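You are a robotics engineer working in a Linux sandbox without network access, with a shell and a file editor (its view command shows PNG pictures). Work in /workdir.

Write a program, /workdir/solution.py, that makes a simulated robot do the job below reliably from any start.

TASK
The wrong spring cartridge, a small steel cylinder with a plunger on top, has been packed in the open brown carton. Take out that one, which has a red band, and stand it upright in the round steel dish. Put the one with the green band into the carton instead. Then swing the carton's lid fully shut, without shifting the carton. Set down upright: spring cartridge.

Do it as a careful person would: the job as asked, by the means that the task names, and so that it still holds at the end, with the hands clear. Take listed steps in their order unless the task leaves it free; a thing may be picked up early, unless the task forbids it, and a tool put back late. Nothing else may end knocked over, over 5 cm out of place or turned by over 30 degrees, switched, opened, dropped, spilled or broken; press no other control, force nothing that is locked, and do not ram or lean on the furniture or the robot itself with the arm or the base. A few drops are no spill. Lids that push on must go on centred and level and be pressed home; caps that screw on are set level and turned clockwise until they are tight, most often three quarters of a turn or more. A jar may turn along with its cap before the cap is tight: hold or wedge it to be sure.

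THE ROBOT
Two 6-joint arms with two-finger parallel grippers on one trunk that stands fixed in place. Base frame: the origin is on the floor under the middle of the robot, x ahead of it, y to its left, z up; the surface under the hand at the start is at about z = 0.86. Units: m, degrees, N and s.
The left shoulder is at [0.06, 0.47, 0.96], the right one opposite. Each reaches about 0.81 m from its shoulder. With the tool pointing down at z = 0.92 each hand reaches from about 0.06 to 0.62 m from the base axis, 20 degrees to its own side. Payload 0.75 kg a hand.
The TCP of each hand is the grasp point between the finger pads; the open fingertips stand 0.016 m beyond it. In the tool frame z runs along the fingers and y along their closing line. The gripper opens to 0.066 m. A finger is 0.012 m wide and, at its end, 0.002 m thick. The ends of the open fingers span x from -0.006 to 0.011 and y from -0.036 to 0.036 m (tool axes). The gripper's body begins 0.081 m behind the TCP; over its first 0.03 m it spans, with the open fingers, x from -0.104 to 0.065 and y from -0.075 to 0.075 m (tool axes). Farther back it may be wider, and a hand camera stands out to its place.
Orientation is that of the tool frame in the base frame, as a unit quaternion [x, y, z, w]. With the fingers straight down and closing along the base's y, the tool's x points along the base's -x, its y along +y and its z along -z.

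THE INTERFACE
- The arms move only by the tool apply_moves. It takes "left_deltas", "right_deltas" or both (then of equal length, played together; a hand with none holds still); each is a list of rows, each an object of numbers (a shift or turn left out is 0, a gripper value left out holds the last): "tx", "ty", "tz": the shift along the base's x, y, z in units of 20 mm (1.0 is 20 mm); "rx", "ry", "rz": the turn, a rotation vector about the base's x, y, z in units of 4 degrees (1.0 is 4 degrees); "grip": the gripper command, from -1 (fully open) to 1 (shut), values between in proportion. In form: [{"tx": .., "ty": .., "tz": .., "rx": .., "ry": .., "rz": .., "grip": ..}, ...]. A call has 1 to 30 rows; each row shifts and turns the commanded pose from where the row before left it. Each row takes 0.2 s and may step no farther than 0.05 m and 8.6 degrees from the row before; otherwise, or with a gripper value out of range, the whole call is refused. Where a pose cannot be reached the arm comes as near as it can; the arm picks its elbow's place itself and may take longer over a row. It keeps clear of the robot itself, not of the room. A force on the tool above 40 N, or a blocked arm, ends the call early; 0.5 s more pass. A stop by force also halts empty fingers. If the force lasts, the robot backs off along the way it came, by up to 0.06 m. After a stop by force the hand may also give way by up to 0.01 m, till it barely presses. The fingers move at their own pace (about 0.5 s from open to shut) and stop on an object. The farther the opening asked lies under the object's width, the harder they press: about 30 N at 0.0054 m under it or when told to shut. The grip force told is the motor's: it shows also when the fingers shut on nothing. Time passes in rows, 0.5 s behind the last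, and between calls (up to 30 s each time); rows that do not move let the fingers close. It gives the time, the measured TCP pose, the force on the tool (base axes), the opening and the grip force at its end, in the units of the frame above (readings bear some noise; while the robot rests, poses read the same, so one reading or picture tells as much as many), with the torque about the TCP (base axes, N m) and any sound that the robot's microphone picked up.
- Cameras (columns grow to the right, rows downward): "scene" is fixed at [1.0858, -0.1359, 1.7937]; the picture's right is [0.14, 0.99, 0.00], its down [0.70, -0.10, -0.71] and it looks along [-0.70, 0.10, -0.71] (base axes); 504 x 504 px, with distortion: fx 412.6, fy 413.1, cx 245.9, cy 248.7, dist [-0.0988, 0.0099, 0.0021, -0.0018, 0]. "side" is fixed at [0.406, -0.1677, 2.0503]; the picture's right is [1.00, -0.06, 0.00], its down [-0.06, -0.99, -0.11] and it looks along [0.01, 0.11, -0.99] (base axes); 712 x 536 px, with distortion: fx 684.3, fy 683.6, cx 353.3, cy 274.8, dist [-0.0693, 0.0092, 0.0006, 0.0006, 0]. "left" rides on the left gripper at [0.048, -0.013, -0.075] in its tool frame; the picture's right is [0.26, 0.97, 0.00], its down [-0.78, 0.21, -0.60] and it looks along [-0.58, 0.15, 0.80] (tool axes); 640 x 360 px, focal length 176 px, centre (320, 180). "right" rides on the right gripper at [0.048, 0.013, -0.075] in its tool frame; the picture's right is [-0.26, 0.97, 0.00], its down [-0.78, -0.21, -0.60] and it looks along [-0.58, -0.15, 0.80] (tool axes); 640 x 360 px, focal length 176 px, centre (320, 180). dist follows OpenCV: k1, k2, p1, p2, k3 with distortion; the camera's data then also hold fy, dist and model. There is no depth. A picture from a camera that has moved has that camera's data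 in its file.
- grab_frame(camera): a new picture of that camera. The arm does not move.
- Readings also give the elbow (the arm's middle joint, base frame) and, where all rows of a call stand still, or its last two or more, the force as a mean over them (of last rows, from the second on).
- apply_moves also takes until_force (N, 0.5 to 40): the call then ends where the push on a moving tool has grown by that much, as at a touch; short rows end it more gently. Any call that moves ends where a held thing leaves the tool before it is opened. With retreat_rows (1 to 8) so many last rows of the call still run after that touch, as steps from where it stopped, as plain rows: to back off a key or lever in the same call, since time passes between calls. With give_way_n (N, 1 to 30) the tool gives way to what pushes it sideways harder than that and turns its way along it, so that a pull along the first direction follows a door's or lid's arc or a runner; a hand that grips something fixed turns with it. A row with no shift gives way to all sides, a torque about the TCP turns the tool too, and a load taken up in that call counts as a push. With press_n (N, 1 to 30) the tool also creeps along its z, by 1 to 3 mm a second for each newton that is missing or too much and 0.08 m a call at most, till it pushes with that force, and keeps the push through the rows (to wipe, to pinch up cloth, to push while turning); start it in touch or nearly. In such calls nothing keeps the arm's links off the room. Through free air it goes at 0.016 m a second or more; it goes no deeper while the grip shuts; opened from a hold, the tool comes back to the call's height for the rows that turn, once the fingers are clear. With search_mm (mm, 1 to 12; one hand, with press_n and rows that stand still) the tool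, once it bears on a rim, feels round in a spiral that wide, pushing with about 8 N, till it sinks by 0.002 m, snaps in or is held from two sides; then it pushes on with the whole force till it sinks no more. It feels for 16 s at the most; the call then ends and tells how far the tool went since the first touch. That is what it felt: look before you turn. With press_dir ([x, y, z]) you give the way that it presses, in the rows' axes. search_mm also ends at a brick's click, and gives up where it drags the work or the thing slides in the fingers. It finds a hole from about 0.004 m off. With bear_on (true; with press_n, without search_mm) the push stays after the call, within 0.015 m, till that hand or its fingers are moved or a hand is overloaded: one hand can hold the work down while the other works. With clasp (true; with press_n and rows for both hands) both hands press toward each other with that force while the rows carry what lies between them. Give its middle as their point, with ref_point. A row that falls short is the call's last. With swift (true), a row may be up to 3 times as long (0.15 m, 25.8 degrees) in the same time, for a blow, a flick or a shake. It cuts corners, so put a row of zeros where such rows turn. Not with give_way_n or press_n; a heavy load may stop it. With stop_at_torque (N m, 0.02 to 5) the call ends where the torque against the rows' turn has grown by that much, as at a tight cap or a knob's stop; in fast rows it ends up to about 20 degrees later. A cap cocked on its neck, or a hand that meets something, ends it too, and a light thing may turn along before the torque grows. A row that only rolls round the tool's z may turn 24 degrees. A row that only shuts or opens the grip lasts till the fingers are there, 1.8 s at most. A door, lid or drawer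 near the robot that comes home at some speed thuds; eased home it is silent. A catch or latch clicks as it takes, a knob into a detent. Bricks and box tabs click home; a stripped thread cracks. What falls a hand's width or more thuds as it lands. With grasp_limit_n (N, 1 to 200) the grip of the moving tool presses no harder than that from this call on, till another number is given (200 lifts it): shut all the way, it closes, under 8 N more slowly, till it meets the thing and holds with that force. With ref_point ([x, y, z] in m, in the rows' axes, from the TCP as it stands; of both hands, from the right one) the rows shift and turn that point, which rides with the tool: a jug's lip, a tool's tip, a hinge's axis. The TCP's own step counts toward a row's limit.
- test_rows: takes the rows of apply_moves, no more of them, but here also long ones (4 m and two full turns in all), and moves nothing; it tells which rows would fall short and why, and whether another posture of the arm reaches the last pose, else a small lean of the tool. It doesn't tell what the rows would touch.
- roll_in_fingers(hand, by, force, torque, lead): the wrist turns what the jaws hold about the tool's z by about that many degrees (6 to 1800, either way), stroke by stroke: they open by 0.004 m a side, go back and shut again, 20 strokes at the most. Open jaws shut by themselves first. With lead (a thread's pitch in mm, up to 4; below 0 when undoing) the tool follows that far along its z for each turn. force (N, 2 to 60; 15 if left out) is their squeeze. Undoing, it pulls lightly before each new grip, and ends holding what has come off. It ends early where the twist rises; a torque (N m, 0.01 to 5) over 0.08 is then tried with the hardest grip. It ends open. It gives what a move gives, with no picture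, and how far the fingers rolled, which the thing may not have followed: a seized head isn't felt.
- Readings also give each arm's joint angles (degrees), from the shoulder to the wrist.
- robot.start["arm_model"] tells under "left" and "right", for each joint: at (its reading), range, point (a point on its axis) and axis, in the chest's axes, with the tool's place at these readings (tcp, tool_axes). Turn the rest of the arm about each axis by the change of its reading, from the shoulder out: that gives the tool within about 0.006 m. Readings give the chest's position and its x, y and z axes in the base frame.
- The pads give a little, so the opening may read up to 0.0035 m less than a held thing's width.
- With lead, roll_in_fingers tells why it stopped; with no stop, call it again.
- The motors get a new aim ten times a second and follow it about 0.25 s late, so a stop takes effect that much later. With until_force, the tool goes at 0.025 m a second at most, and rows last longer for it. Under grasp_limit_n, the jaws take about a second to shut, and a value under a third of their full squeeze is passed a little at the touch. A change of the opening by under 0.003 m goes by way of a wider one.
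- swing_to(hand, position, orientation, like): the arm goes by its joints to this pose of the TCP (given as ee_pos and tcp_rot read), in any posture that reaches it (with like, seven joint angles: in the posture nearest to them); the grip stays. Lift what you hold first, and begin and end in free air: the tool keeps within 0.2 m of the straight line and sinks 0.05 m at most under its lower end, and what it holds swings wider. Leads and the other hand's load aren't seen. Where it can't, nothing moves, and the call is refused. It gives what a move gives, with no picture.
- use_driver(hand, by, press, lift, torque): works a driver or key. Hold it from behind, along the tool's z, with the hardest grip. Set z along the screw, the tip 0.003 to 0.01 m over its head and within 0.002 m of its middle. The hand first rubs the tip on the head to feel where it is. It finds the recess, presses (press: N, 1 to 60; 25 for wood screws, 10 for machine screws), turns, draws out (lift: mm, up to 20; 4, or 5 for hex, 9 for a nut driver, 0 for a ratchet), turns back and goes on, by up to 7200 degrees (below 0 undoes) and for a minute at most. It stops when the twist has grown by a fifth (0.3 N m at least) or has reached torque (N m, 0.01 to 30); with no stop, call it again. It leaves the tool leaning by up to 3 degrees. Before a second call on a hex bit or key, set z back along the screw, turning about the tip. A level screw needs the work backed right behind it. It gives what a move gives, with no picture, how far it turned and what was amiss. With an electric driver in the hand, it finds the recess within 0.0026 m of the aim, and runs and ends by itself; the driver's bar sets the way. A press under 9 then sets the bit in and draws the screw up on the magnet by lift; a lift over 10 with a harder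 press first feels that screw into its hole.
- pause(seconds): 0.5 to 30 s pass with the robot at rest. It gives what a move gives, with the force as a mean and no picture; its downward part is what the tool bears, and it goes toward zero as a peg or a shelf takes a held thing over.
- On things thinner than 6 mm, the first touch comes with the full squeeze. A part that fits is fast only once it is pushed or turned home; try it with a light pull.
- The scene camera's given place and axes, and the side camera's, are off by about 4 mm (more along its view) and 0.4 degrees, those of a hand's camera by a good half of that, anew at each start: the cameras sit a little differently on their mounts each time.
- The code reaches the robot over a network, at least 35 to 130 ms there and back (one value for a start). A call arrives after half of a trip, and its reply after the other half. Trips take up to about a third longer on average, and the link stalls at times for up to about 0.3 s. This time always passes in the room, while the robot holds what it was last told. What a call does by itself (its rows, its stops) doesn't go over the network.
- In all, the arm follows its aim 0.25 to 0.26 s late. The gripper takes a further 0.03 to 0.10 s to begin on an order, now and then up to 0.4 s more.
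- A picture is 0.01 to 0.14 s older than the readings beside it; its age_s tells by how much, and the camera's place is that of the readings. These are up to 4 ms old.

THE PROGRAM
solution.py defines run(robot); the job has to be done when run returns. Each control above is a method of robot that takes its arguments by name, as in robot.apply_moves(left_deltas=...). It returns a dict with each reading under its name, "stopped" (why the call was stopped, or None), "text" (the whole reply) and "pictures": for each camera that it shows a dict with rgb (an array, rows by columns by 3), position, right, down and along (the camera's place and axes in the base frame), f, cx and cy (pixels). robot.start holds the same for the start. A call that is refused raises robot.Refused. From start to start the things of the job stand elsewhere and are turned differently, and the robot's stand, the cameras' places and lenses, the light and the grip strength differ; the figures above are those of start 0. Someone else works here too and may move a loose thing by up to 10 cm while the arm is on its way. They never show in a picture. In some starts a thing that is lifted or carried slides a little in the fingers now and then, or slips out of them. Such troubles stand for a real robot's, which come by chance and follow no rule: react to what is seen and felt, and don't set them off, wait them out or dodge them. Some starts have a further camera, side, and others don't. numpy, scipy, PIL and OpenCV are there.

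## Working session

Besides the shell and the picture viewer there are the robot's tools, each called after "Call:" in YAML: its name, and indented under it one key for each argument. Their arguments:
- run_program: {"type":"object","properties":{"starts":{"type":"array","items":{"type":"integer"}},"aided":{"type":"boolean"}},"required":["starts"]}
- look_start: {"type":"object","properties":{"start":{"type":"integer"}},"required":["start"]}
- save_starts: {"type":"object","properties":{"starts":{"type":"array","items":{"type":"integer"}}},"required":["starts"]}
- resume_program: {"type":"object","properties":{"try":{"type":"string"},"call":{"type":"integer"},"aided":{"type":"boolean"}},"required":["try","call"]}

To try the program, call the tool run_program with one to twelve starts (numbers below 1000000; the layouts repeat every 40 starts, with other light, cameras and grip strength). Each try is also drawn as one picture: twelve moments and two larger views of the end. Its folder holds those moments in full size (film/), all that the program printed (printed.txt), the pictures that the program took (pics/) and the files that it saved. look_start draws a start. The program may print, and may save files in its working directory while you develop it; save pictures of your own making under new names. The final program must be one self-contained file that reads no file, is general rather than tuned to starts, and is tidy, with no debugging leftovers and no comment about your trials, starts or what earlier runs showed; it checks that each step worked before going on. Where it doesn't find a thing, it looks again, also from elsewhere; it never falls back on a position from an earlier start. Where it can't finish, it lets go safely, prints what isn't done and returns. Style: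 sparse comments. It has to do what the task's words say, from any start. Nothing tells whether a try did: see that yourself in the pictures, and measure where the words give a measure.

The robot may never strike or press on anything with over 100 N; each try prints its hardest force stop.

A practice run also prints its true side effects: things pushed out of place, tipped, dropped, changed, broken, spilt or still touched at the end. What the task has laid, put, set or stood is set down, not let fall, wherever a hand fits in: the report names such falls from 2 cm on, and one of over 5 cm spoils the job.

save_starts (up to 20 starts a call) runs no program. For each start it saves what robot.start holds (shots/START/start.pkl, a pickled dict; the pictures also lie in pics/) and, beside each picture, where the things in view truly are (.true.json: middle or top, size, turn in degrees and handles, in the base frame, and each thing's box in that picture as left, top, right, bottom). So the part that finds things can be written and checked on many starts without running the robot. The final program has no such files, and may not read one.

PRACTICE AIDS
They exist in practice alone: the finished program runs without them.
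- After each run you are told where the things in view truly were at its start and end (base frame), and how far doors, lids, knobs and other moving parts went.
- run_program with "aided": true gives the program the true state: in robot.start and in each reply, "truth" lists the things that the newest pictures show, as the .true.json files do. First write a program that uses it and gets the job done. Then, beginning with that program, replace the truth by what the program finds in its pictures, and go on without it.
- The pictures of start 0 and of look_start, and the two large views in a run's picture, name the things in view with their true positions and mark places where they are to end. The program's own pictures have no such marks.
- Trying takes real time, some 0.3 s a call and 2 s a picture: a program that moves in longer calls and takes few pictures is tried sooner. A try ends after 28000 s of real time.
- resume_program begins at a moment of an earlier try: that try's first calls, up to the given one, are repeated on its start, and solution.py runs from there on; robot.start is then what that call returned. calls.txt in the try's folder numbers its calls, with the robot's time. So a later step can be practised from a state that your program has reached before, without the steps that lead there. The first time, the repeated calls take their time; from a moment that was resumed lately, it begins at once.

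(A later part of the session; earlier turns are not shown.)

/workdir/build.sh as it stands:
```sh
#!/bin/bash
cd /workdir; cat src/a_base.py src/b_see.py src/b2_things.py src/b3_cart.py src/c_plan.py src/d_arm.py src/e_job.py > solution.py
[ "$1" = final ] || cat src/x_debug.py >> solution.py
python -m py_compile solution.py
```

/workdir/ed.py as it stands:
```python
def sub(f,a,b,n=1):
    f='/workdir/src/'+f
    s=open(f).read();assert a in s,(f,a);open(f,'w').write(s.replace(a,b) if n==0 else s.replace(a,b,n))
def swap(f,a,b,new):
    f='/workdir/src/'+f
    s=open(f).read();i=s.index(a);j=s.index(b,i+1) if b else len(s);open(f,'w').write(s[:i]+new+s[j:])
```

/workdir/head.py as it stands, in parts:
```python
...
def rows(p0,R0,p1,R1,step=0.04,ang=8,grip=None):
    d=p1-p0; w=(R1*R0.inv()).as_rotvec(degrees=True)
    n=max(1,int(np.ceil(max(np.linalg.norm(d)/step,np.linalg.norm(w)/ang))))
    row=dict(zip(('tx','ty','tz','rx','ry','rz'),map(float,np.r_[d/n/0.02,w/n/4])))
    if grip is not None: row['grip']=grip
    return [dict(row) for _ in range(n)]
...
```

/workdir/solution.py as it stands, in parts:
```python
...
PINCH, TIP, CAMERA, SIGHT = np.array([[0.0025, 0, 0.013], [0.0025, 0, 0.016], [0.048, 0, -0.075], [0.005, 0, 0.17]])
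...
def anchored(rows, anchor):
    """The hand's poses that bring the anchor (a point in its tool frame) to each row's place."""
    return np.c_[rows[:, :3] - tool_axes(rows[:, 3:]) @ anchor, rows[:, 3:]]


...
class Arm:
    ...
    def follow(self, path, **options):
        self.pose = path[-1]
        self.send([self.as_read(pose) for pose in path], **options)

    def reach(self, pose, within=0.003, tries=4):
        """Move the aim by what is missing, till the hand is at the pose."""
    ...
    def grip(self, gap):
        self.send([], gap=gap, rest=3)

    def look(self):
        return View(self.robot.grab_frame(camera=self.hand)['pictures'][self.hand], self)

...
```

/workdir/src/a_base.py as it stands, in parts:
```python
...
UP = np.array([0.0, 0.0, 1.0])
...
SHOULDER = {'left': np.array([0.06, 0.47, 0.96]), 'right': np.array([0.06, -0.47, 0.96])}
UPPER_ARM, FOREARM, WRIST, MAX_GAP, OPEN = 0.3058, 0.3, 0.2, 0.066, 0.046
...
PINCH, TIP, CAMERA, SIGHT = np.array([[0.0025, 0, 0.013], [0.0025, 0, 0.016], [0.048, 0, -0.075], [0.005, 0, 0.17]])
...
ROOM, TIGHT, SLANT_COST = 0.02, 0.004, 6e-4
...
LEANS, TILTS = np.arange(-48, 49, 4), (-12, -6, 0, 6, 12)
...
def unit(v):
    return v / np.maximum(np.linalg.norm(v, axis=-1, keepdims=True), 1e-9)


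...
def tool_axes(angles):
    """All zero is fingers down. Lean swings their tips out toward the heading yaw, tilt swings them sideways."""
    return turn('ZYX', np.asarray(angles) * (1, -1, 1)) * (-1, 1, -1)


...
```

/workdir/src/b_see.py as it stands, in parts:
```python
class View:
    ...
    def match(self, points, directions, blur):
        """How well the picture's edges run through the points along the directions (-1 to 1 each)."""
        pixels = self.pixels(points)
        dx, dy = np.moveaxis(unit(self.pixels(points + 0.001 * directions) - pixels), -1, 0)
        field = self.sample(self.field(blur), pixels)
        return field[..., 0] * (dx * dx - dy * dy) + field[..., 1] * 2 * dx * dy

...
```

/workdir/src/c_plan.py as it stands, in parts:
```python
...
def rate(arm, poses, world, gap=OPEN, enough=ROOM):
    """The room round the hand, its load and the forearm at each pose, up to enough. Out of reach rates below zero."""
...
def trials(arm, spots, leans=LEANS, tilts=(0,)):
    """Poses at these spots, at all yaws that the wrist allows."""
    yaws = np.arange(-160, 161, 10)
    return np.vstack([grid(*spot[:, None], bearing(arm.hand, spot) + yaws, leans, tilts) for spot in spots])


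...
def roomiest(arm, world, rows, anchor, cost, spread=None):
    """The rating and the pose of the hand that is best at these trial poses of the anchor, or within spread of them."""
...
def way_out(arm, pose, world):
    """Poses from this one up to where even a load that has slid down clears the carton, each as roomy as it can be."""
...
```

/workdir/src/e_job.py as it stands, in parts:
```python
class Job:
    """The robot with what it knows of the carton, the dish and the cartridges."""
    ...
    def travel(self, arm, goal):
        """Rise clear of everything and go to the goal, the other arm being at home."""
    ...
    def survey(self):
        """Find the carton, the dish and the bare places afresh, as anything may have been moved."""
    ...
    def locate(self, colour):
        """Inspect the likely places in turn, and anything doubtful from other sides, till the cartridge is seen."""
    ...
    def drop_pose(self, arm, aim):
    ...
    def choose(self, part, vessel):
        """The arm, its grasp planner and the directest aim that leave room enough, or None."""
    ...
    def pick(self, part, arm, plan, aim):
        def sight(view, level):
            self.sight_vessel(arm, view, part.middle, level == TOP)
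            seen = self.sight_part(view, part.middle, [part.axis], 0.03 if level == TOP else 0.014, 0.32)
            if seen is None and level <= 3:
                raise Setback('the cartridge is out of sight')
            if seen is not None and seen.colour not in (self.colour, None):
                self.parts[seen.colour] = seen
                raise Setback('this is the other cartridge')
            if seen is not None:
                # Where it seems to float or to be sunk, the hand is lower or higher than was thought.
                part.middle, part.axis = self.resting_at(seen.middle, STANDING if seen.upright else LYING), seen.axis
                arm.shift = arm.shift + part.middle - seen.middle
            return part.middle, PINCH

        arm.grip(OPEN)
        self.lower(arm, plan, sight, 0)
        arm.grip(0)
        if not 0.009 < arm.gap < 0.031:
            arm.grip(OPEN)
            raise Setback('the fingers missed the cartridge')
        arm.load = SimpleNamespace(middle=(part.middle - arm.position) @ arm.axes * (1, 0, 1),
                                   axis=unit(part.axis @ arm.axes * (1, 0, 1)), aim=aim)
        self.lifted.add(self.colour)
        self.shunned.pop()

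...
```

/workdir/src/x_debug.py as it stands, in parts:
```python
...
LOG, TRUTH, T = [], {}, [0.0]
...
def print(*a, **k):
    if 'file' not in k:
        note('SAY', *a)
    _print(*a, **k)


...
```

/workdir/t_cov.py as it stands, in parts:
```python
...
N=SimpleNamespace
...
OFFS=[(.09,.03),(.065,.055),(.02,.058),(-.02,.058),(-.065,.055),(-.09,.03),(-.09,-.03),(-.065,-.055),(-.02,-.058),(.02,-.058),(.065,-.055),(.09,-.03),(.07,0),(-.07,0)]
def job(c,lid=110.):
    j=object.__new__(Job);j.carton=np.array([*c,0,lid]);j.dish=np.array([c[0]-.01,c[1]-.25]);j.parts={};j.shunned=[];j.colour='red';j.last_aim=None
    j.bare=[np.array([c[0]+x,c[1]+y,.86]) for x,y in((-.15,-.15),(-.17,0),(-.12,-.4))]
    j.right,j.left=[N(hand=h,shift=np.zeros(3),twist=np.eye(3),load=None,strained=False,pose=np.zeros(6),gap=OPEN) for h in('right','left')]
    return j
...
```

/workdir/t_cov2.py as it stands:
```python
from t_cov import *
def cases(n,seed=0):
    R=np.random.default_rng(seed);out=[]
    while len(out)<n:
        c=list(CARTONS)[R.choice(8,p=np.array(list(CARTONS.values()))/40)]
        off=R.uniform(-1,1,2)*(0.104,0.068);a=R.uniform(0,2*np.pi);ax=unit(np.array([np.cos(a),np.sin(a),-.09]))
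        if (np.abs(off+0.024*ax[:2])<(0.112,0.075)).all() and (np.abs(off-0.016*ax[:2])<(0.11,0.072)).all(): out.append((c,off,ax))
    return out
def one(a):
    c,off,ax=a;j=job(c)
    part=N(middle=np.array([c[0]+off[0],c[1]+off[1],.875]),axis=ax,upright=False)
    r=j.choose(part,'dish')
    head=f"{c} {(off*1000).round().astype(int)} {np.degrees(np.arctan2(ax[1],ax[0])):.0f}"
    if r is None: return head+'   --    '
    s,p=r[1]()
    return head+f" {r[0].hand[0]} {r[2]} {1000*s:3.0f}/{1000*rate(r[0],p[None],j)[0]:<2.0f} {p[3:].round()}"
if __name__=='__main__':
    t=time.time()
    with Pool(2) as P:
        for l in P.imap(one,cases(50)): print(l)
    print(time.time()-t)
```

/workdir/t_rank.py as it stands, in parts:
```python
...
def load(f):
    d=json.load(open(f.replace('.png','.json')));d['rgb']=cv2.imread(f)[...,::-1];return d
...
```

View /workdir/v/a.png

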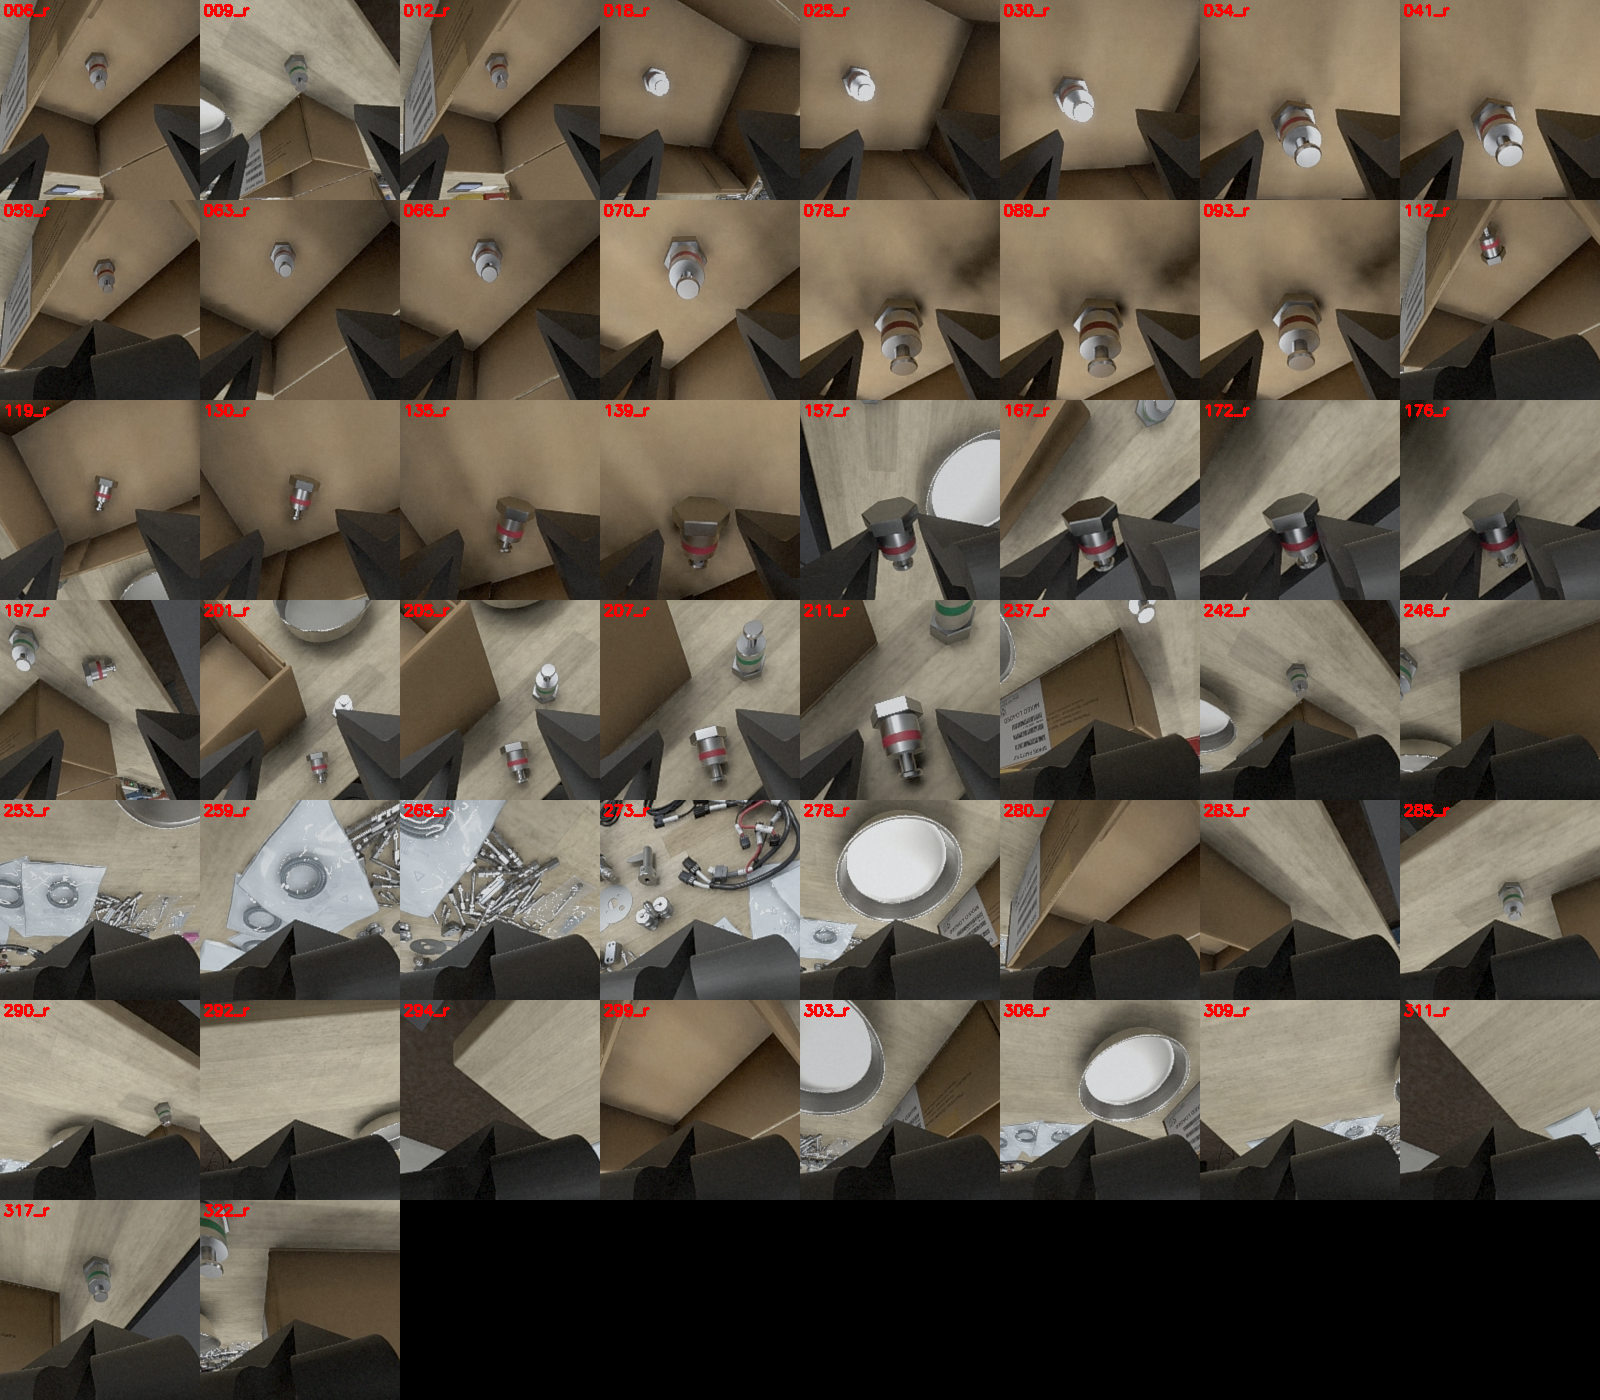

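```bash
cd /workdir && cat > t_cov3.py <<'E'
from t_cov2 import *
import t_cov,common
G=rate.__globals__
def setgap(g): G['rate'].__defaults__=(g,ROOM)
def tug(j,arm,part,hold,gap,tilts=(-24,-12,0,12,24),leans=LEANS,depth=0.004):
    setgap(gap)
    spot=part.middle+hold*UP+(0 if part.upright else 0.003*part.axis)
    def cost(rows):
        axes=tool_axes(rows[:,3:]);off=np.abs(np.einsum('ij,ijk->ik',rows[:,:3]-spot,axes))
        return np.maximum(off-(0.003,0.003,0.002),0).sum(1)*2+np.abs(rows[:,4:])@(2e-5,6e-5)
    r=roomiest(arm,j,trials(arm,[spot],leans,tilts),PINCH-depth*UP*(not part.upright),cost,(0.003,0.003,0.001,5,3,3))
    return r[0],rate(arm,r[1][None],j)[0],r[1]
def one(a):
    c,off,ax=a;j=job(c);setgap(OPEN)
    part=N(middle=np.array([c[0]+off[0],c[1]+off[1],.875]),axis=ax,upright=False)
    r=j.choose(part,'dish')
    head=f"{c} {(off*1000).round().astype(int)} {np.degrees(np.arctan2(ax[1],ax[0])):.0f}"
    s=-.099 if r is None else r[1]()[0]
    if s>-0.006: return None
    o=f'{head:30s} now {1000*s:3.0f}'
    for lid in (110,170):
        j.carton[3]=lid
        s,room,p=max((tug(j,arm,part,0,0.054) for arm in (j.right,j.left)),key=first)
        o+=f' | {1000*s:4.0f}/{1000*room:<3.0f} {str(p[3:].round().astype(int)):16s}'
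    return o
def two(a):
    c,off=a;j=job(c);setgap(OPEN)
    part=N(middle=np.array([c[0]+off[0],c[1]+off[1],.879]),axis=UP,upright=True)
    o=f'{str(c):14s}{str(off):18s}'
    for lid,gap,hold in ((110,.046,.017),(110,.03,.017),(110,.03,.022),(140,.03,.017),(170,.03,.017)):
        j.carton[3]=lid
        s,room,p,h=max(((*tug(j,arm,part,hold,gap,(-36,-24,-12,0,12,24,36),np.arange(-64,65,4)),arm.hand[0]) for arm in (j.right,j.left)),key=first)
        o+=f' |{h}{1000*s:4.0f}/{1000*room:<3.0f} {str(p[3:].round().astype(int)):16s}'
    return o
if __name__=='__main__':
    with Pool(2) as P:
        for l in P.imap(one,cases(70)):
            if l: print(l)
        for l in P.imap(two,[((.45,.05),o) for o in((.065,-.055),(.09,-.03),(.02,-.058))]+[((.5,0),o) for o in((.065,-.055),(.09,-.03),(.02,-.058))]+[((.55,.05),o) for o in OFFS]): print(l)
E
OMP_NUM_THREADS=1 python t_cov3.py
```

```text
(0.45, 0) [-48 -62] 6          now -99 |   -3/3   [-89  13  -4]    |    7/9   [-87  40  -9]   
(0.5, -0.05) [86 15] -97       now -16 |    5/7   [ 43  32 -16]    |    5/7   [ 43  32 -16]   
(0.5, -0.05) [-97  31] 63      now -99 |   -3/2   [-20 -31  12]    |   -2/2   [-22 -31  10]   
(0.45, -0.1) [-78  23] -127    now -11 |    6/9   [132  28   9]    |    6/9   [132  28   9]   
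(0.45, 0) [-24  68] -7         now -99 |    4/6   [95 36 -8]       |    4/6   [95 36 -8]      
(0.45, 0.05) [31 26] 140       now -99 |   16/18  [ 73  32 -12]    |   18/20  [73 14 -8]      
(0.45, -0.05) [ 81 -37] -136   now -16 |    6/8   [-50  43  10]    |    7/9   [-51  42  12]   
(0.5, -0.05) [-92 -22] 54      now -99 |   -9/1   [179   6   9]    |   -9/1   [180   6  10]   
(0.45, -0.05) [ 62 -37] 19     now -15 |   10/12  [-60  40  14]    |    9/11  [-52  36  10]   
(0.45, -0.05) [-63 -56] -151   now -19 |   -2/3   [-90  11 -15]    |   -2/3   [-90  11 -15]   
(0.45, -0.05) [48 58] -12      now -99 |    8/10  [ 88  36 -12]    |    8/10  [ 88  36 -12]   
(0.45, -0.1) [76 65] -15       now -99 |  -13/1   [ 89  39 -21]    |  -13/4   [ 83  36 -22]   
(0.45, -0.05) [98 53] -64      now -99 |  -17/-1  [19 41 16]       |  -16/-1  [19 41 16]      
(0.45, -0.1) [48 16] 10        now  -7 |   11/12  [48 22 -4]       |   14/16  [52 19 -5]      
(0.5, 0) [-90  46] 24          now -99 |  -15/-1  [138  47 -11]    |  -15/-1  [138  47 -11]   
(0.45, -0.05) [-14  63] -158   now -99 |    9/11  [89 40  1]       |   10/11  [90 25  0]      
(0.5, 0) [-78  50] 21          now -99 |    2/5   [96 48 18]       |    2/5   [96 48 18]      
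(0.5, -0.05) [-53 -49] -119    now -12 |   -1/3   [-90   6  -9]    |   -1/3   [-90   6  -9]   
(0.45, -0.05) [ 16 -42] -171   now -10 |   18/20  [-92  10   8]    |   18/20  [-92  10   8]   
(0.45, 0) [21 63] 26           now -99 |    6/9   [ 98  43 -11]    |    6/9   [ 98  43 -11]   
(0.45, -0.1) [ 47 -56] 142     now  -8 |   11/13  [-93  14  10]    |   11/13  [-93  14  10]   
(0.5, -0.05) [-78 -58] 25      now -99 |   -9/1   [-88   7 -16]    |   -9/1   [-88   7 -16]   
(0.45, 0.05) [-38  29] 166     now  -8 |    7/9   [76 30 12]       |   13/15  [105  12   6]   
(0.45, -0.05) [ 60 -55] -152   now -99 |    4/6   [-91  12  13]    |    4/6   [-91  12  13]   
(0.55, 0.05) [58 -2] 152       now  -8 |    0/4   [-180  -45    0] |    0/4   [-180  -45    0]
(0.5, -0.05) [-86  28] -76     now  -6 |    2/4   [118  37  12]    |    2/4   [118  37  12]   
(0.45, -0.05) [42 44] -7       now -24 |   16/18  [68 33 -2]       |   17/18  [70 33 -3]      
(0.5, -0.05) [-16  65] -9      now -99 |    6/8   [90 43  0]       |    6/8   [90 43  0]      
(0.45, -0.05) [53 56] 171      now -99 |    8/11  [ 91  41 -12]    |    8/11  [ 91  41 -12]   
(0.45, -0.05) [90 25] -63      now -99 |    3/4   [ 40  37 -10]    |    3/4   [ 40  37 -10]   
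(0.55, 0.05) [-31 -45] 141     now -22 |  -14/-2  [ -2  16 -16]    |   13/15  [-90  36  -3]   
(0.45, -0.05) [-3 54] 31       now -10 |   15/17  [90 39  0]       |   16/17  [90 32  0]      
(0.45, 0.05) [-36 -44] -117    now -26 |  -10/-0  [-90  -2   3]    |   18/20  [-92  27  -8]   
(0.45, 0.05)  (0.065, -0.055)    |l  -3/3   [-97   5  40]    |l  -3/3   [-95   8  42]    |l   3/7   [-96   9  45]    |l  17/20  [-102   19   33] |l  17/20  [-100   20   28]
(0.45, 0.05)  (0.09, -0.03)      |r   1/5   [ 67  27 -52]    |r   4/8   [ 64  30 -50]    |r   6/11  [ 65  31 -52]    |l  12/15  [ 40  20 -33]    |l  12/15  [ 44  15 -33]   
(0.45, 0.05)  (0.02, -0.058)     |l   7/10  [-98  12  34]    |l   7/10  [-99  13  36]    |l   7/11  [-99  13  35]    |l  14/17  [-99  21  23]    |l  16/17  [-90  37   0]   
(0.5, 0)      (0.065, -0.055)    |r   3/7   [-96  11  42]    |r   3/7   [-95  12  43]    |r   5/8   [-98  10  45]    |r   3/7   [-95  12  43]    |l  14/18  [-108   29   43]
(0.5, 0)      (0.09, -0.03)      |r   4/9   [ 59  31 -49]    |r   8/12  [ 60  29 -46]    |r   8/13  [ 56  31 -47]    |r  10/14  [ 62  26 -48]    |r  10/14  [ 63  26 -49]   
(0.5, 0)      (0.02, -0.058)     |r   7/10  [-100   13   37] |r   7/10  [-99  13  37]    |r   6/9   [-99  11  38]    |l  11/15  [-107   21   35] |l  14/17  [-111   32   36]
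(0.55, 0.05)  (0.09, 0.03)       |l -10/2   [ 68  45 -45]    |l -10/2   [ 68  45 -45]    |l -14/-1  [-118  -49   41] |l   7/11  [-58  27  43]    |l  10/13  [-58  27  45]   
(0.55, 0.05)  (0.065, 0.055)     |l -21/-3  [-105  -48   42] |l -21/-3  [-107  -48   41] |l -24/-4  [-110  -53   38] |l -21/-3  [-107  -48   41] |l -14/4   [ 85  18 -39]   
(0.55, 0.05)  (0.02, 0.058)      |r   3/6   [ 72  56 -17]    |r   5/9   [ 78  54 -21]    |r   6/9   [ 74  56 -20]    |r   5/9   [ 78  54 -21]    |l   8/11  [100  14 -35]   
(0.55, 0.05)  (-0.02, 0.058)     |r  -6/2   [23 45 34]       |r   1/4   [18 44 32]       |r   1/4   [19 44 33]       |r   1/4   [18 44 32]       |r   1/4   [18 44 32]      
(0.55, 0.05)  (-0.065, 0.055)    |r -24/-4  [40 41 35]       |r -22/-4  [41 41 34]       |r -22/-3  [42 43 34]       |l  -2/3   [-182  -10  -18] |l   4/5   [-90  -5   0]   
(0.55, 0.05)  (-0.09, 0.03)      |l -28/-6  [ 0  8 11]       |l -28/-6  [ 0  9 11]       |l -25/-5  [ 1  8 12]       |l  -8/0   [0 3 8]          |l   4/4   [0 0 1]         
(0.55, 0.05)  (-0.09, -0.03)     |l   4/5   [  0   0 -14]    |l   4/5   [  0   0 -15]    |l   4/5   [  0   0 -15]    |l   7/8   [ -1  -4 -16]    |l   7/8   [ -2  -4 -15]   
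(0.55, 0.05)  (-0.065, -0.055)   |l  -1/4   [-180   -7   22] |l   5/8   [-176   -6   21] |l   6/9   [-179   -8   22] |l   7/9   [ 20 -10 -26]    |l  12/15  [-50  26 -32]   
(0.55, 0.05)  (-0.02, -0.058)    |l  -3/3   [ 36   7 -37]    |l   3/5   [ 35   8 -37]    |l   3/6   [ 35   8 -37]    |l   7/9   [-31  35 -19]    |l  16/18  [-91  41   2]   
(0.55, 0.05)  (0.02, -0.058)     |l   8/12  [-100   15   37] |l   8/11  [-100   16   36] |l   8/11  [-100   16   36] |l  14/17  [-103   24   30] |l  14/17  [-111   31   36]
(0.55, 0.05)  (0.065, -0.055)    |l -20/-3  [106 -46 -41]    |l -14/-0  [ 30  35 -36]    |l -14/4   [-85  35  48]    |l   8/12  [-95  25  41]    |l  16/20  [-109   22   43]
(0.55, 0.05)  (0.09, -0.03)      |l -18/-2  [115 -43 -44]    |l -18/-2  [115 -43 -44]    |l  -4/4   [ 57  36 -51]    |l   4/7   [ 39  35 -37]    |l  11/14  [-71  43  32]   
(0.55, 0.05)  (0.07, 0)          |l  10/14  [-62  30  44]    |l  10/14  [-62  30  44]    |l  11/15  [-64  31  47]    |l  16/20  [-69  31  44]    |l  16/20  [-72  29  46]   
(0.55, 0.05)  (-0.07, 0)         |l   3/5   [-180  -10    0] |l   3/5   [-180  -10    0] |l   6/6   [-1  8 -1]       |l   4/5   [-90   9   0]    |l   4/5   [90 -9  1]      
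```

```bash
cd /workdir && python - <<'E'
import json
t=json.load(open('shots/3/pics/000_scene.true.json'))['things']
for x in t:
    if 'cartridge' in x['name']: print(x)
E
cat > src/y_exp.py <<'E'


FORCE = {}


def grasp_pose(self, arm, part, hold, shortfall):
    if not FORCE: return _gp(self, arm, part, hold, shortfall)
    spot = part.middle + (FORCE['hold'] * UP if part.upright else 0.004 * part.axis * np.sin(np.radians(FORCE['skew'])) ** 2)

    def cost(rows):
        axes = tool_axes(rows[:, 3:])
        skew = np.degrees(np.arcsin(np.abs((part.axis @ axes)[:, 1])))
        off = np.abs(np.einsum('ij,ijk->ik', rows[:, :3] - spot, axes))
        return 2e-3 * np.abs(skew - FORCE['skew']) + off @ (3, 3, 3) + 3e-4 * np.abs(rows[:, 4] - FORCE['lean']) + 3e-4 * np.abs(rows[:, 5]) * (not part.upright)
    rows = trials(arm, [spot], LEANS, (-48, -36, -24, -12, 0, 12, 24, 36, 48))
    return roomiest(arm, self, rows, PINCH - 0.004 * UP * (not part.upright), cost, (0.001, 0.001, 0, 5, 2, 3))


_gp, Job.grasp_pose = Job.grasp_pose, grasp_pose


def trial(job, **force):
    global OPEN
    job.survey()
    part = job.locate('green')
    arm = job.right
    FORCE.update(force)
    OPEN = 0.046 if part.upright else 0.058
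    try:
        job.pick(part, arm, partial(job.grasp_pose, arm, part, 0, None), 'lay')
    finally:
        FORCE.clear()
    pose, gap = arm.pose.copy(), arm.gap
    arm.load = None
    skew = np.degrees(np.arcsin(abs((part.axis @ arm.axes)[1])))
    a = TRUTH['parts'][-1]
    try:
        arm.follow([pose + (0, 0, 0.06, 0, 0, 0)], step=0.02)
        arm.look()
        arm.follow([pose + (0, 0.03, 0.06, 10, 0, 0), pose + (0, -0.03, 0.06, -10, 0, 0), pose + (0, 0, 0.06, 0, 0, 0)])
    except Setback as e:
        pass
    print('TRIAL', force, 'skew %.0f' % skew, pose[3:].round(), 'gap', gap, '->', arm.gap, a, TRUTH['parts'][-1])
    arm.look()
    if part.upright and arm.gap > 0.005: pose[5] = 0
    arm.follow([pose + (0, 0, 0.05, 0, 0, 0)])
    arm.follow([pose + (0, 0, 0.008, 0, 0, 0)], step=0.01)
    arm.reach(pose)
    arm.grip(0.058)
    OPEN = 0.046


def _run(robot):
    job = Job(robot)
    for skew, hold in ((35, 0.017), (45, 0.017), (45, 0.012), (40, 0.008)):
        try: trial(job, skew=skew, hold=hold, lean=20)
        except Setback as e: print('SETBACK', e)
        if TRUTH['parts'][-1][1] > 45: break
    else:
        job.survey()
        part = job.locate('green')
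        arm = job.right
        arm.grip(0)
        path = anchored(np.array([np.r_[part.middle + (x, 0, z), 0, 0, 0] for x, z in ((-.03, .08), (-.03, .018), (.03, .018), (.03, .08))]), TIP)
        job.travel(arm, path[0]); arm.reach(path[1]); arm.follow(path[2:], step=0.05)
    for skew in (35, 45, 55, 65, 75, 88):
        try: trial(job, skew=skew, hold=0, lean=20)
        except Setback as e: print('SETBACK', e)
E
python - <<'E'
from ed import *
sub('e_job.py','0.009 < arm.gap < 0.031','0.009 < arm.gap < 0.045')
E
./build.sh && cat src/y_exp.py >> solution.py && python -m py_compile solution.py && grep -h "SLIP\|left the tool" -l runs/04*/printed.txt
```

```text
{'name': 'spring cartridge', 'centre': [0.5, -0.049, 0.876], 'size': [0.026, 0.03, 0.027], 'yaw': -90.0, 'tilt': 0, 'foot_top_z': [0.863, 0.89], 'box': [272, 279, 283, 292]}
{'name': 'spring cartridge', 'centre': [0.285, -0.15, 0.873], 'size': [0.026, 0.03, 0.027], 'yaw': 137.0, 'tilt': 0, 'foot_top_z': [0.86, 0.887], 'box': [188, 323, 201, 336]}
{'name': 'cartridge plunger', 'centre': [0.285, -0.15, 0.892], 'handles': [[0.285, -0.15, 0.9]], 'moves': 'slides', 'axis': [0.0, 0.0, -1.0], 'now': -0.0, 'shut_open': [0.0, 0.009], 'box': [190, 322, 196, 328]}
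runs/041_start665/printed.txt
runs/043_start642/printed.txt
runs/043_start644/printed.txt
runs/043_start647/printed.txt
```

Call:
run_program:
  starts: [640,646]
  aided: true

```text
start 640: the program ran to its end; ended at 385 s after 312 calls; force stops 1, the hardest at 40 N; side effects: spring cartridge was dropped, not set down; spring cartridge was let fall 6 cm into its place; picture: runs/044_start640/film.png
truly, at the start (base frame, m): spring cartridge middle [0.5, -0.099, 0.876], turned -90.0 degrees; dish top [0.494, -0.302, 0.874], turned -1.0 degrees; spring cartridge middle [0.364, -0.324, 0.873], turned -138.0 degrees; parts carton middle [0.5, -0.1, 0.916], turned 0.0 degrees; carton lid middle [0.5, 0.011, 1.054], turned to 110.1 degrees (shut 0.0, open 175.0); cartridge plunger middle [0.364, -0.324, 0.892], slid to -0.0 (shut 0.0, open 0.009); steel parts dish middle [0.494, -0.302, 0.881], turned -1.0 degrees; tester power switch middle [0.578, 0.57, 0.895], turned to -35.0 degrees (shut -35.0, open 35.0); gauge spindle middle [0.639, 0.235, 0.998], slid to -0.0 (shut 0.0, open 0.03)
truly, at the end (base frame, m): spring cartridge middle [0.5, -0.099, 0.876], turned -90.0 degrees; dish top [0.529, -0.292, 0.874], turned -6.0 degrees; spring cartridge middle [0.42, -0.285, 0.872], turned 160.0 degrees; parts carton middle [0.5, -0.1, 0.916], turned 0.0 degrees; carton lid middle [0.5, 0.011, 1.054], turned to 110.1 degrees (shut 0.0, open 175.0); cartridge plunger middle [0.428, -0.268, 0.87], slid to -0.0 (shut 0.0, open 0.009); steel parts dish middle [0.529, -0.292, 0.881], turned -6.0 degrees; cartridge plunger middle [0.5, -0.099, 0.895], slid to -0.0 (shut 0.0, open 0.009); short adjusting bolt middle [0.69, -0.34,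 0.863], turned -112.0 degrees; bagged timing belt middle [0.666, -0.408, 0.867], turned -11.0 degrees; long adjusting screw middle [0.708, -0.306, 0.866], turned -33.0 degrees; hex spring post middle [0.696, -0.346, 0.863], turned -109.0 degrees; short adjusting bolt middle [0.708, -0.314, 0.864], turned -25.0 degrees; socket screw middle [0.702, -0.34, 0.865], turned 71.0 degrees; short adjusting bolt middle [0.713, -0.335, 0.864], turned 114.0 degrees; bagged adjusting bolt middle [0.723, -0.238, 0.865], turned -7.0 degrees
truly, parts that move: carton lid turns from 0 (shut) to 175 (open) degrees: 110.1 at the start, 110.1 to 110.1 on the way, 110.1 at the end; cartridge plunger slides from 0 (shut) to 9 (open) mm: -0 at the start, -0 to 9 on the way, -0 at the end; tester power switch turns from -35 (shut) to 35 (open) degrees: -35 at the start, -35 to -35 on the way, -35 at the end; gauge spindle slides from 0 (shut) to 30 (open) mm: -0 at the start, -0 to -0 on the way, -0 at the end; carton tuck flap turns from -4 (shut) to 35 (open) degrees: -4 at the start, -4 to -4 on the way, -4 at the end
TRIAL {'skew': 35, 'hold': 0.017, 'lean': 20} skew 35 [ 18.  18. -37.] gap 0.0178 -> 0.0127 ([368, -333, 877], 23) ([365, -343, 925], 37)
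SETBACK stopped in row 2 (right hand): the force on the tool passed its limit at 40 N (the readings are from after the stop); the commanded pose is now the measured one
SETBACK there is no clear way
SETBACK the fingers missed the cartridge
TRIAL {'skew': 35, 'hold': 0, 'lean': 20} skew 34 [47. 22.  0.] gap 0.0335 -> 0.0281 ([418, -340, 873], 97) ([419, -339, 929], 99)
TRIAL {'skew': 45, 'hold': 0, 'lean': 20} skew 46 [42. 23.  0.] gap 0.0348 -> 0.0343 ([419, -325, 874], 99) ([419, -330, 931], 101)
TRIAL {'skew': 55, 'hold': 0, 'lean': 20} skew 52 [27. 18. -0.] gap 0.0359 -> 0.0 ([420, -318, 872], 96) ([427, -300, 872], 95)
TRIAL {'skew': 65, 'hold': 0, 'lean': 20} skew 66 [-28.  12.   1.] gap 0.0356 -> 0.0356 ([428, -274, 873], 97) ([423, -278, 927], 99)
TRIAL {'skew': 75, 'hold': 0, 'lean': 20} skew 74 [-26.   9.   1.] gap 0.03 -> 0.03 ([423, -276, 873], 90) ([418, -281, 922], 91)
TRIAL {'skew': 88, 'hold': 0, 'lean': 20} skew 87 [-25.   6.  -2.] gap 0.03 -> 0.03 ([421, -277, 873], 93) ([418, -280, 922], 94)

start 646: the program ran to its end; ended at 533 s after 400 calls; force stops 0; side effects: carton is still touched; picture: runs/044_start646/film.png
truly, at the start (base frame, m): spring cartridge middle [0.45, -0.049, 0.876], turned -90.0 degrees; dish top [0.421, -0.332, 0.874], turned -159.0 degrees; spring cartridge middle [0.282, -0.134, 0.873], turned 150.0 degrees; parts carton middle [0.45, -0.05, 0.916], turned 0.0 degrees; carton lid middle [0.45, 0.061, 1.054], turned to 110.1 degrees (shut 0.0, open 175.0); steel parts dish middle [0.421, -0.332, 0.881], turned -159.0 degrees; tare key middle [0.52, 0.446, 0.888], slid to -0.0 (shut 0.0, open 0.002); sample key middle [0.52, 0.42, 0.888], slid to -0.0 (shut 0.0, open 0.002); gauge zero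 key middle [0.579, 0.285, 0.985], slid to -0.0 (shut 0.0, open 0.002); gauge spindle middle [0.589, 0.285, 0.998], slid to -0.0 (shut 0.0, open 0.03); tester power switch middle [0.528, 0.62, 0.895], turned to -35.0 degrees (shut -35.0, open 35.0); lifting lever middle [0.579, 0.221, 1.044], turned to 0.0 degrees (shut 0.0, open 30.0); counting scale middle [0.61, 0.47, 0.886], turned -90.0 degrees; carton tuck flap middle [0.45, 0.077, 1.128], turned to -4.0 degrees (shut -4.0, open 35.0); cartridge plunger middle [0.282, -0.134, 0.892], slid to -0.0 (shut 0.0, open 0.009); bagged timing belt middle [0.62, -0.43, 0.865], turned 16.0 degrees
truly, at the end (base frame, m): spring cartridge middle [0.48, -0.045, 0.876], turned -84.0 degrees; dish top [0.421, -0.332, 0.874], turned -159.0 degrees; spring cartridge middle [0.314, -0.135, 0.873], turned 144.0 degrees; parts carton middle [0.483, -0.044, 0.916], turned 7.0 degrees; carton lid middle [0.469, 0.071, 1.051], turned to 113.3 degrees (shut 0.0, open 175.0); cartridge plunger middle [0.314, -0.135, 0.892], slid to -0.0 (shut 0.0, open 0.009); cartridge plunger middle [0.48, -0.045, 0.895], slid to -0.0 (shut 0.0, open 0.009); steel parts dish middle [0.421, -0.332, 0.881], turned -159.0 degrees; tare key middle [0.52, 0.446, 0.888], slid to -0.0 (shut 0.0, open 0.002); sample key middle [0.52, 0.42, 0.888], slid to -0.0 (shut 0.0, open 0.002); long adjusting screw middle [0.658, -0.256, 0.866], turned -33.0 degrees; bagged adjusting bolt middle [0.673, -0.188, 0.865], turned -7.0 degrees; short adjusting bolt middle [0.64, -0.29, 0.863], turned -112.0 degrees; short adjusting bolt middle [0.658, -0.264, 0.864], turned -25.0 degrees; carton tuck flap middle [0.466, 0.09, 1.125], turned to -4.0 degrees (shut -4.0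, open 35.0); hex spring post middle [0.646, -0.296, 0.863], turned -109.0 degrees
truly, parts that move: carton lid turns from 0 (shut) to 175 (open) degrees: 110.1 at the start, 110.1 to 113.3 on the way, 113.3 at the end; tare key slides from 0 (shut) to 2 (open) mm: -0 at the start, -0 to -0 on the way, -0 at the end; sample key slides from 0 (shut) to 2 (open) mm: -0 at the start, -0 to -0 on the way, -0 at the end; gauge zero key slides from 0 (shut) to 2 (open) mm: -0 at the start, -0 to -0 on the way, -0 at the end; gauge spindle slides from 0 (shut) to 30 (open) mm: -0 at the start, -0 to -0 on the way, -0 at the end; tester power switch turns from -35 (shut) to 35 (open) degrees: -35 at the start, -35 to -35 on the way, -35 at the end; lifting lever turns from 0 (shut) to 30 (open) degrees: 0 at the start, 0 to 0 on the way, 0 at the end; carton tuck flap turns from -4 (shut) to 35 (open) degrees: -4 at the start, -4 to -4 on the way, -4 at the end
SETBACK this is the other cartridge
SETBACK the fingers missed the cartridge
TRIAL {'skew': 45, 'hold': 0.012, 'lean': 20} skew 45 [ 46.  23. -50.] gap 0.0129 -> 0.0129 ([326, -164, 879], 55) ([323, -171, 924], 55)
TRIAL {'skew': 40, 'hold': 0.008, 'lean': 20} skew 40 [ 65.   7. -40.] gap 0.0219 -> 0.0214 ([315, -150, 878], 28) ([313, -154, 920], 33)
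TRIAL {'skew': 35, 'hold': 0, 'lean': 20} skew 28 [37.  9. 28.] gap 0.0212 -> 0.0212 ([340, -140, 878], 25) ([335, -145, 928], 25)
SETBACK the cartridge is out of sight
TRIAL {'skew': 55, 'hold': 0, 'lean': 20} skew 30 [ 54.   4. -29.] gap 0.0246 -> 0.0212 ([345, -150, 876], 14) ([340, -157, 915], 30)
TRIAL {'skew': 65, 'hold': 0, 'lean': 20} skew 31 [ 60.   0. -30.] gap 0.0251 -> 0.0212 ([338, -149, 876], 13) ([334, -154, 917], 34)
TRIAL {'skew': 75, 'hold': 0, 'lean': 20} skew 30 [ 50.   1. -30.] gap 0.0276 -> 0.0209 ([328, -144, 876], 10) ([327, -154, 915], 31)
TRIAL {'skew': 88, 'hold': 0, 'lean': 20} skew 31 [ 53.   0. -30.] gap 0.0248 -> 0.0209 ([320, -140, 876], 14) ([322, -144, 919], 33)
```

```bash
cd /workdir && cat > t_span.py <<'E'
from t_cov import *
G=rate.__globals__
def span(arm,p): return np.linalg.norm(p[:3]-WRIST*tool_axes(p[3:])[:,2]-SHOULDER[arm.hand])
def one(a):
    c,k,s0=a;j=job(c)
    G['strain']=lambda arm,pose:k*np.maximum(np.linalg.norm(pose[..., :3] - WRIST * tool_axes(pose[..., 3:])[..., 2] - SHOULDER[arm.hand], axis=-1)-s0,0)
    part=N(middle=np.array([c[0],c[1],.879]),axis=UP,upright=True)
    arm,plan,aim=j.choose(part,'dish');s,p=plan()
    el=lambda arm,p:2*np.degrees(np.arccos(span(arm,p)/.6058))
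    o=f"{c} k{k} {s0} red {arm.hand[0]} {aim} h{plan.args[2]} {1000*s:3.0f}/{1000*rate(arm,p[None],j)[0]:<2.0f} {p[3:].round()} el {el(arm,p):.0f} out {min(el(arm,q) for q in way_out(arm,p,j)):.0f}"
    j.colour='green'
    part=N(middle=np.array([c[0]-.135,c[1]-.27,.876]),axis=UP,upright=True)
    arm,plan,aim=j.choose(part,'carton');s,p=plan();A=tool_axes(p[3:])
    arm.load=N(middle=(part.middle-p[:3])@A*(1,0,1),axis=unit(UP@A*(1,0,1)))
    s,p=j.drop_pose(arm,aim)
    return o+f" | green {arm.hand[0]} {aim} h{plan.args[2]} {1000*s:3.0f}/{1000*rate(arm,p[None],j)[0]:<2.0f} {((p[:2]-c)*1000).round()} {p[3:].round()} el {el(arm,p):.0f} out {min(el(arm,q) for q in way_out(arm,p,j)):.0f}"
if __name__=='__main__':
    with Pool(2) as P:
        for l in P.imap(one,[(c,k,s0) for c in((.45,-.05),(.5,-.05),(.45,0),(.45,.05),(.5,0),(.55,.05)) for k,s0 in((.12,.55),(.25,.55),(.5,.55),(.3,.53))]): print(l)
E
OMP_NUM_THREADS=1 python t_span.py; python - <<'E'
import glob,re,numpy as np
rows=[]
for f in glob.glob('/workdir/runs/0[234]*/moves.txt'):
    for l in open(f):
        m=re.match(r'\d+ [\d.]+ \w+ \d+ \[[^\]]*\] [\d.]+ [-\d.]+ \[([^\]]*)\] \[([^\]]*)\] (\w+)',l)
        if m: rows.append((float(m[2].split(',')[3]),np.linalg.norm(eval(m[1])),'passed its limit' in l))
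R=np.array(rows)
for a in range(20,90,5):
    r=R[(R[:,0]>=a)&(R[:,0]<a+5)]
    if len(r): print(a,len(r),int(r[:,2].sum()),np.quantile(r[:,1],[.5,.9,.99,1]).round())
E
```

```text
(0.45, -0.05) k0.12 0.55 red r dish h0.0  14/18 [-57.   3.   8.] el 44 out 30 | green r carton h0.0  16/20 [ -3. -12.] [-64.   2.   0.] el 33 out 29
(0.45, -0.05) k0.25 0.55 red r dish h0.0  12/18 [-60.   5.  12.] el 50 out 31 | green r carton h0.0  15/20 [ -9. -12.] [-66.   2.   0.] el 36 out 30
(0.45, -0.05) k0.5 0.55 red r dish h0.0  12/18 [-58.   5.  12.] el 50 out 31 | green r carton h0.0   5/12 [-2.  1.] [59. 11.  0.] el 50 out 30
(0.45, -0.05) k0.3 0.53 red r dish h0.0   9/13 [61. 16. -9.] el 59 out 35 | green r carton h0.0  13/20 [-17. -20.] [-83.   2.   0.] el 41 out 30
(0.5, -0.05) k0.12 0.55 red r dish h0.0  12/18 [-58.   6.  13.] el 33 out 30 | green r carton h0.0  12/17 [-9. 17.] [63. 20.  0.] el 45 out 29
(0.5, -0.05) k0.25 0.55 red r dish h0.0   8/13 [ 61.  16. -10.] el 46 out 30 | green r carton h0.0  12/17 [-9. 17.] [63. 21.  0.] el 45 out 30
(0.5, -0.05) k0.5 0.55 red r dish h0.0   5/11 [ 62.  18. -10.] el 50 out 30 | green r carton h0.0  12/18 [-8. 19.] [64. 22.  0.] el 45 out 30
(0.5, -0.05) k0.3 0.53 red r dish h0.0   4/9  [ 62.  20. -11.] el 52 out 30 | green r carton h0.0  12/18 [-8. 19.] [64. 22.  0.] el 45 out 30
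(0.45, 0) k0.12 0.55 red r dish h0.0  12/18 [-59.   5.  12.] el 28 out 25 | green r carton h0.0  12/13 [-2.  3.] [60. 12.  0.] el 31 out 27
(0.45, 0) k0.25 0.55 red r dish h0.0   9/13 [61. 16. -9.] el 43 out 30 | green r carton h0.0   9/15 [-10.  10.] [61. 17.  0.] el 40 out 30
(0.45, 0) k0.5 0.55 red r dish h0.0   4/9  [ 62.  19. -11.] el 49 out 31 | green r carton h0.0   6/18 [-7. 20.] [64. 22.  0.] el 45 out 30
(0.45, 0) k0.3 0.53 red r dish h0.0   8/13 [ 61.  16. -10.] el 44 out 30 | green r carton h0.0   8/16 [-10.  15.] [61. 19.  0.] el 43 out 29
(0.45, 0.05) k0.12 0.55 red r dish h0.0   3/9  [ 62.  20. -11.] el 27 out 23 | green r carton h0.0   8/15 [-5. 22.] [66. 26.  0.] el 26 out 23
(0.45, 0.05) k0.25 0.55 red r dish h0.0   3/8  [ 61.  20. -11.] el 27 out 23 | green r carton h0.0   8/15 [-7. 21.] [66. 26.  0.] el 27 out 24
(0.45, 0.05) k0.5 0.55 red r dish h0.017   3/9  [ 58.  24. -11.] el 35 out 29 | green r carton h0.0   4/12 [-10.  20.] [67. 27.  0.] el 33 out 28
(0.45, 0.05) k0.3 0.53 red r dish h0.0   3/8  [ 63.  20. -11.] el 28 out 23 | green r carton h0.0   5/13 [-7. 21.] [67. 27.  0.] el 31 out 28
(0.5, 0) k0.12 0.55 red r dish h0.0   6/12 [ 62.  16. -10.] el 24 out 24 | green r carton h0.0  12/18 [-5. 22.] [65. 23.  0.] el 24 out 23
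(0.5, 0) k0.25 0.55 red r dish h0.0   4/9  [ 62.  20. -11.] el 34 out 30 | green r carton h0.0  11/17 [-6. 22.] [65. 24.  0.] el 26 out 26
(0.5, 0) k0.5 0.55 red r dish h0.0  -2/4  [ 64.  23. -13.] el 43 out 26 | green r carton h0.0   9/15 [-7. 21.] [65. 25.  0.] el 30 out 23
(0.5, 0) k0.3 0.53 red r dish h0.0   4/9  [ 62.  20. -11.] el 33 out 29 | green r carton h0.0  11/17 [-7. 22.] [65. 24.  0.] el 27 out 27
(0.55, 0.05) k0.12 0.55 red l stand h0.0  -2/9  [-46.  19.  17.] el 27 out 23 | green r stand h0.0  15/20 [-151. -150.] [-0. 16.  0.] el 75 out 37
(0.55, 0.05) k0.25 0.55 red l stand h0.0  -7/2  [-1. 39.  1.] el 45 out 27 | green r stand h0.0  15/20 [-151. -150.] [-0. 16.  0.] el 75 out 37
(0.55, 0.05) k0.5 0.55 red l stand h0.0  -7/2  [-0. 40.  1.] el 45 out 25 | green r stand h0.0  15/20 [-151. -150.] [-0. 16.  0.] el 75 out 37
(0.55, 0.05) k0.3 0.53 red l stand h0.0  -7/2  [-1. 39.  1.] el 45 out 27 | green r stand h0.0  15/20 [-151. -150.] [-0. 16.  0.] el 75 out 37
20 5 0 [24. 34. 34. 34.]
25 21 0 [31. 35. 38. 38.]
30 209 8 [19. 36. 39. 39.]
35 684 22 [21. 35. 39. 40.]
40 2457 5 [19. 34. 38. 40.]
45 674 0 [17. 30. 36. 38.]
50 495 1 [19. 30. 32. 35.]
55 368 0 [17. 27. 31. 33.]
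60 390 0 [12. 25. 28. 30.]
65 380 0 [12. 23. 26. 28.]
70 236 0 [14. 22. 23. 24.]
75 242 0 [10. 20. 23. 23.]
80 262 0 [ 9. 19. 32. 38.]
85 512 0 [ 9. 18. 21. 22.]
```

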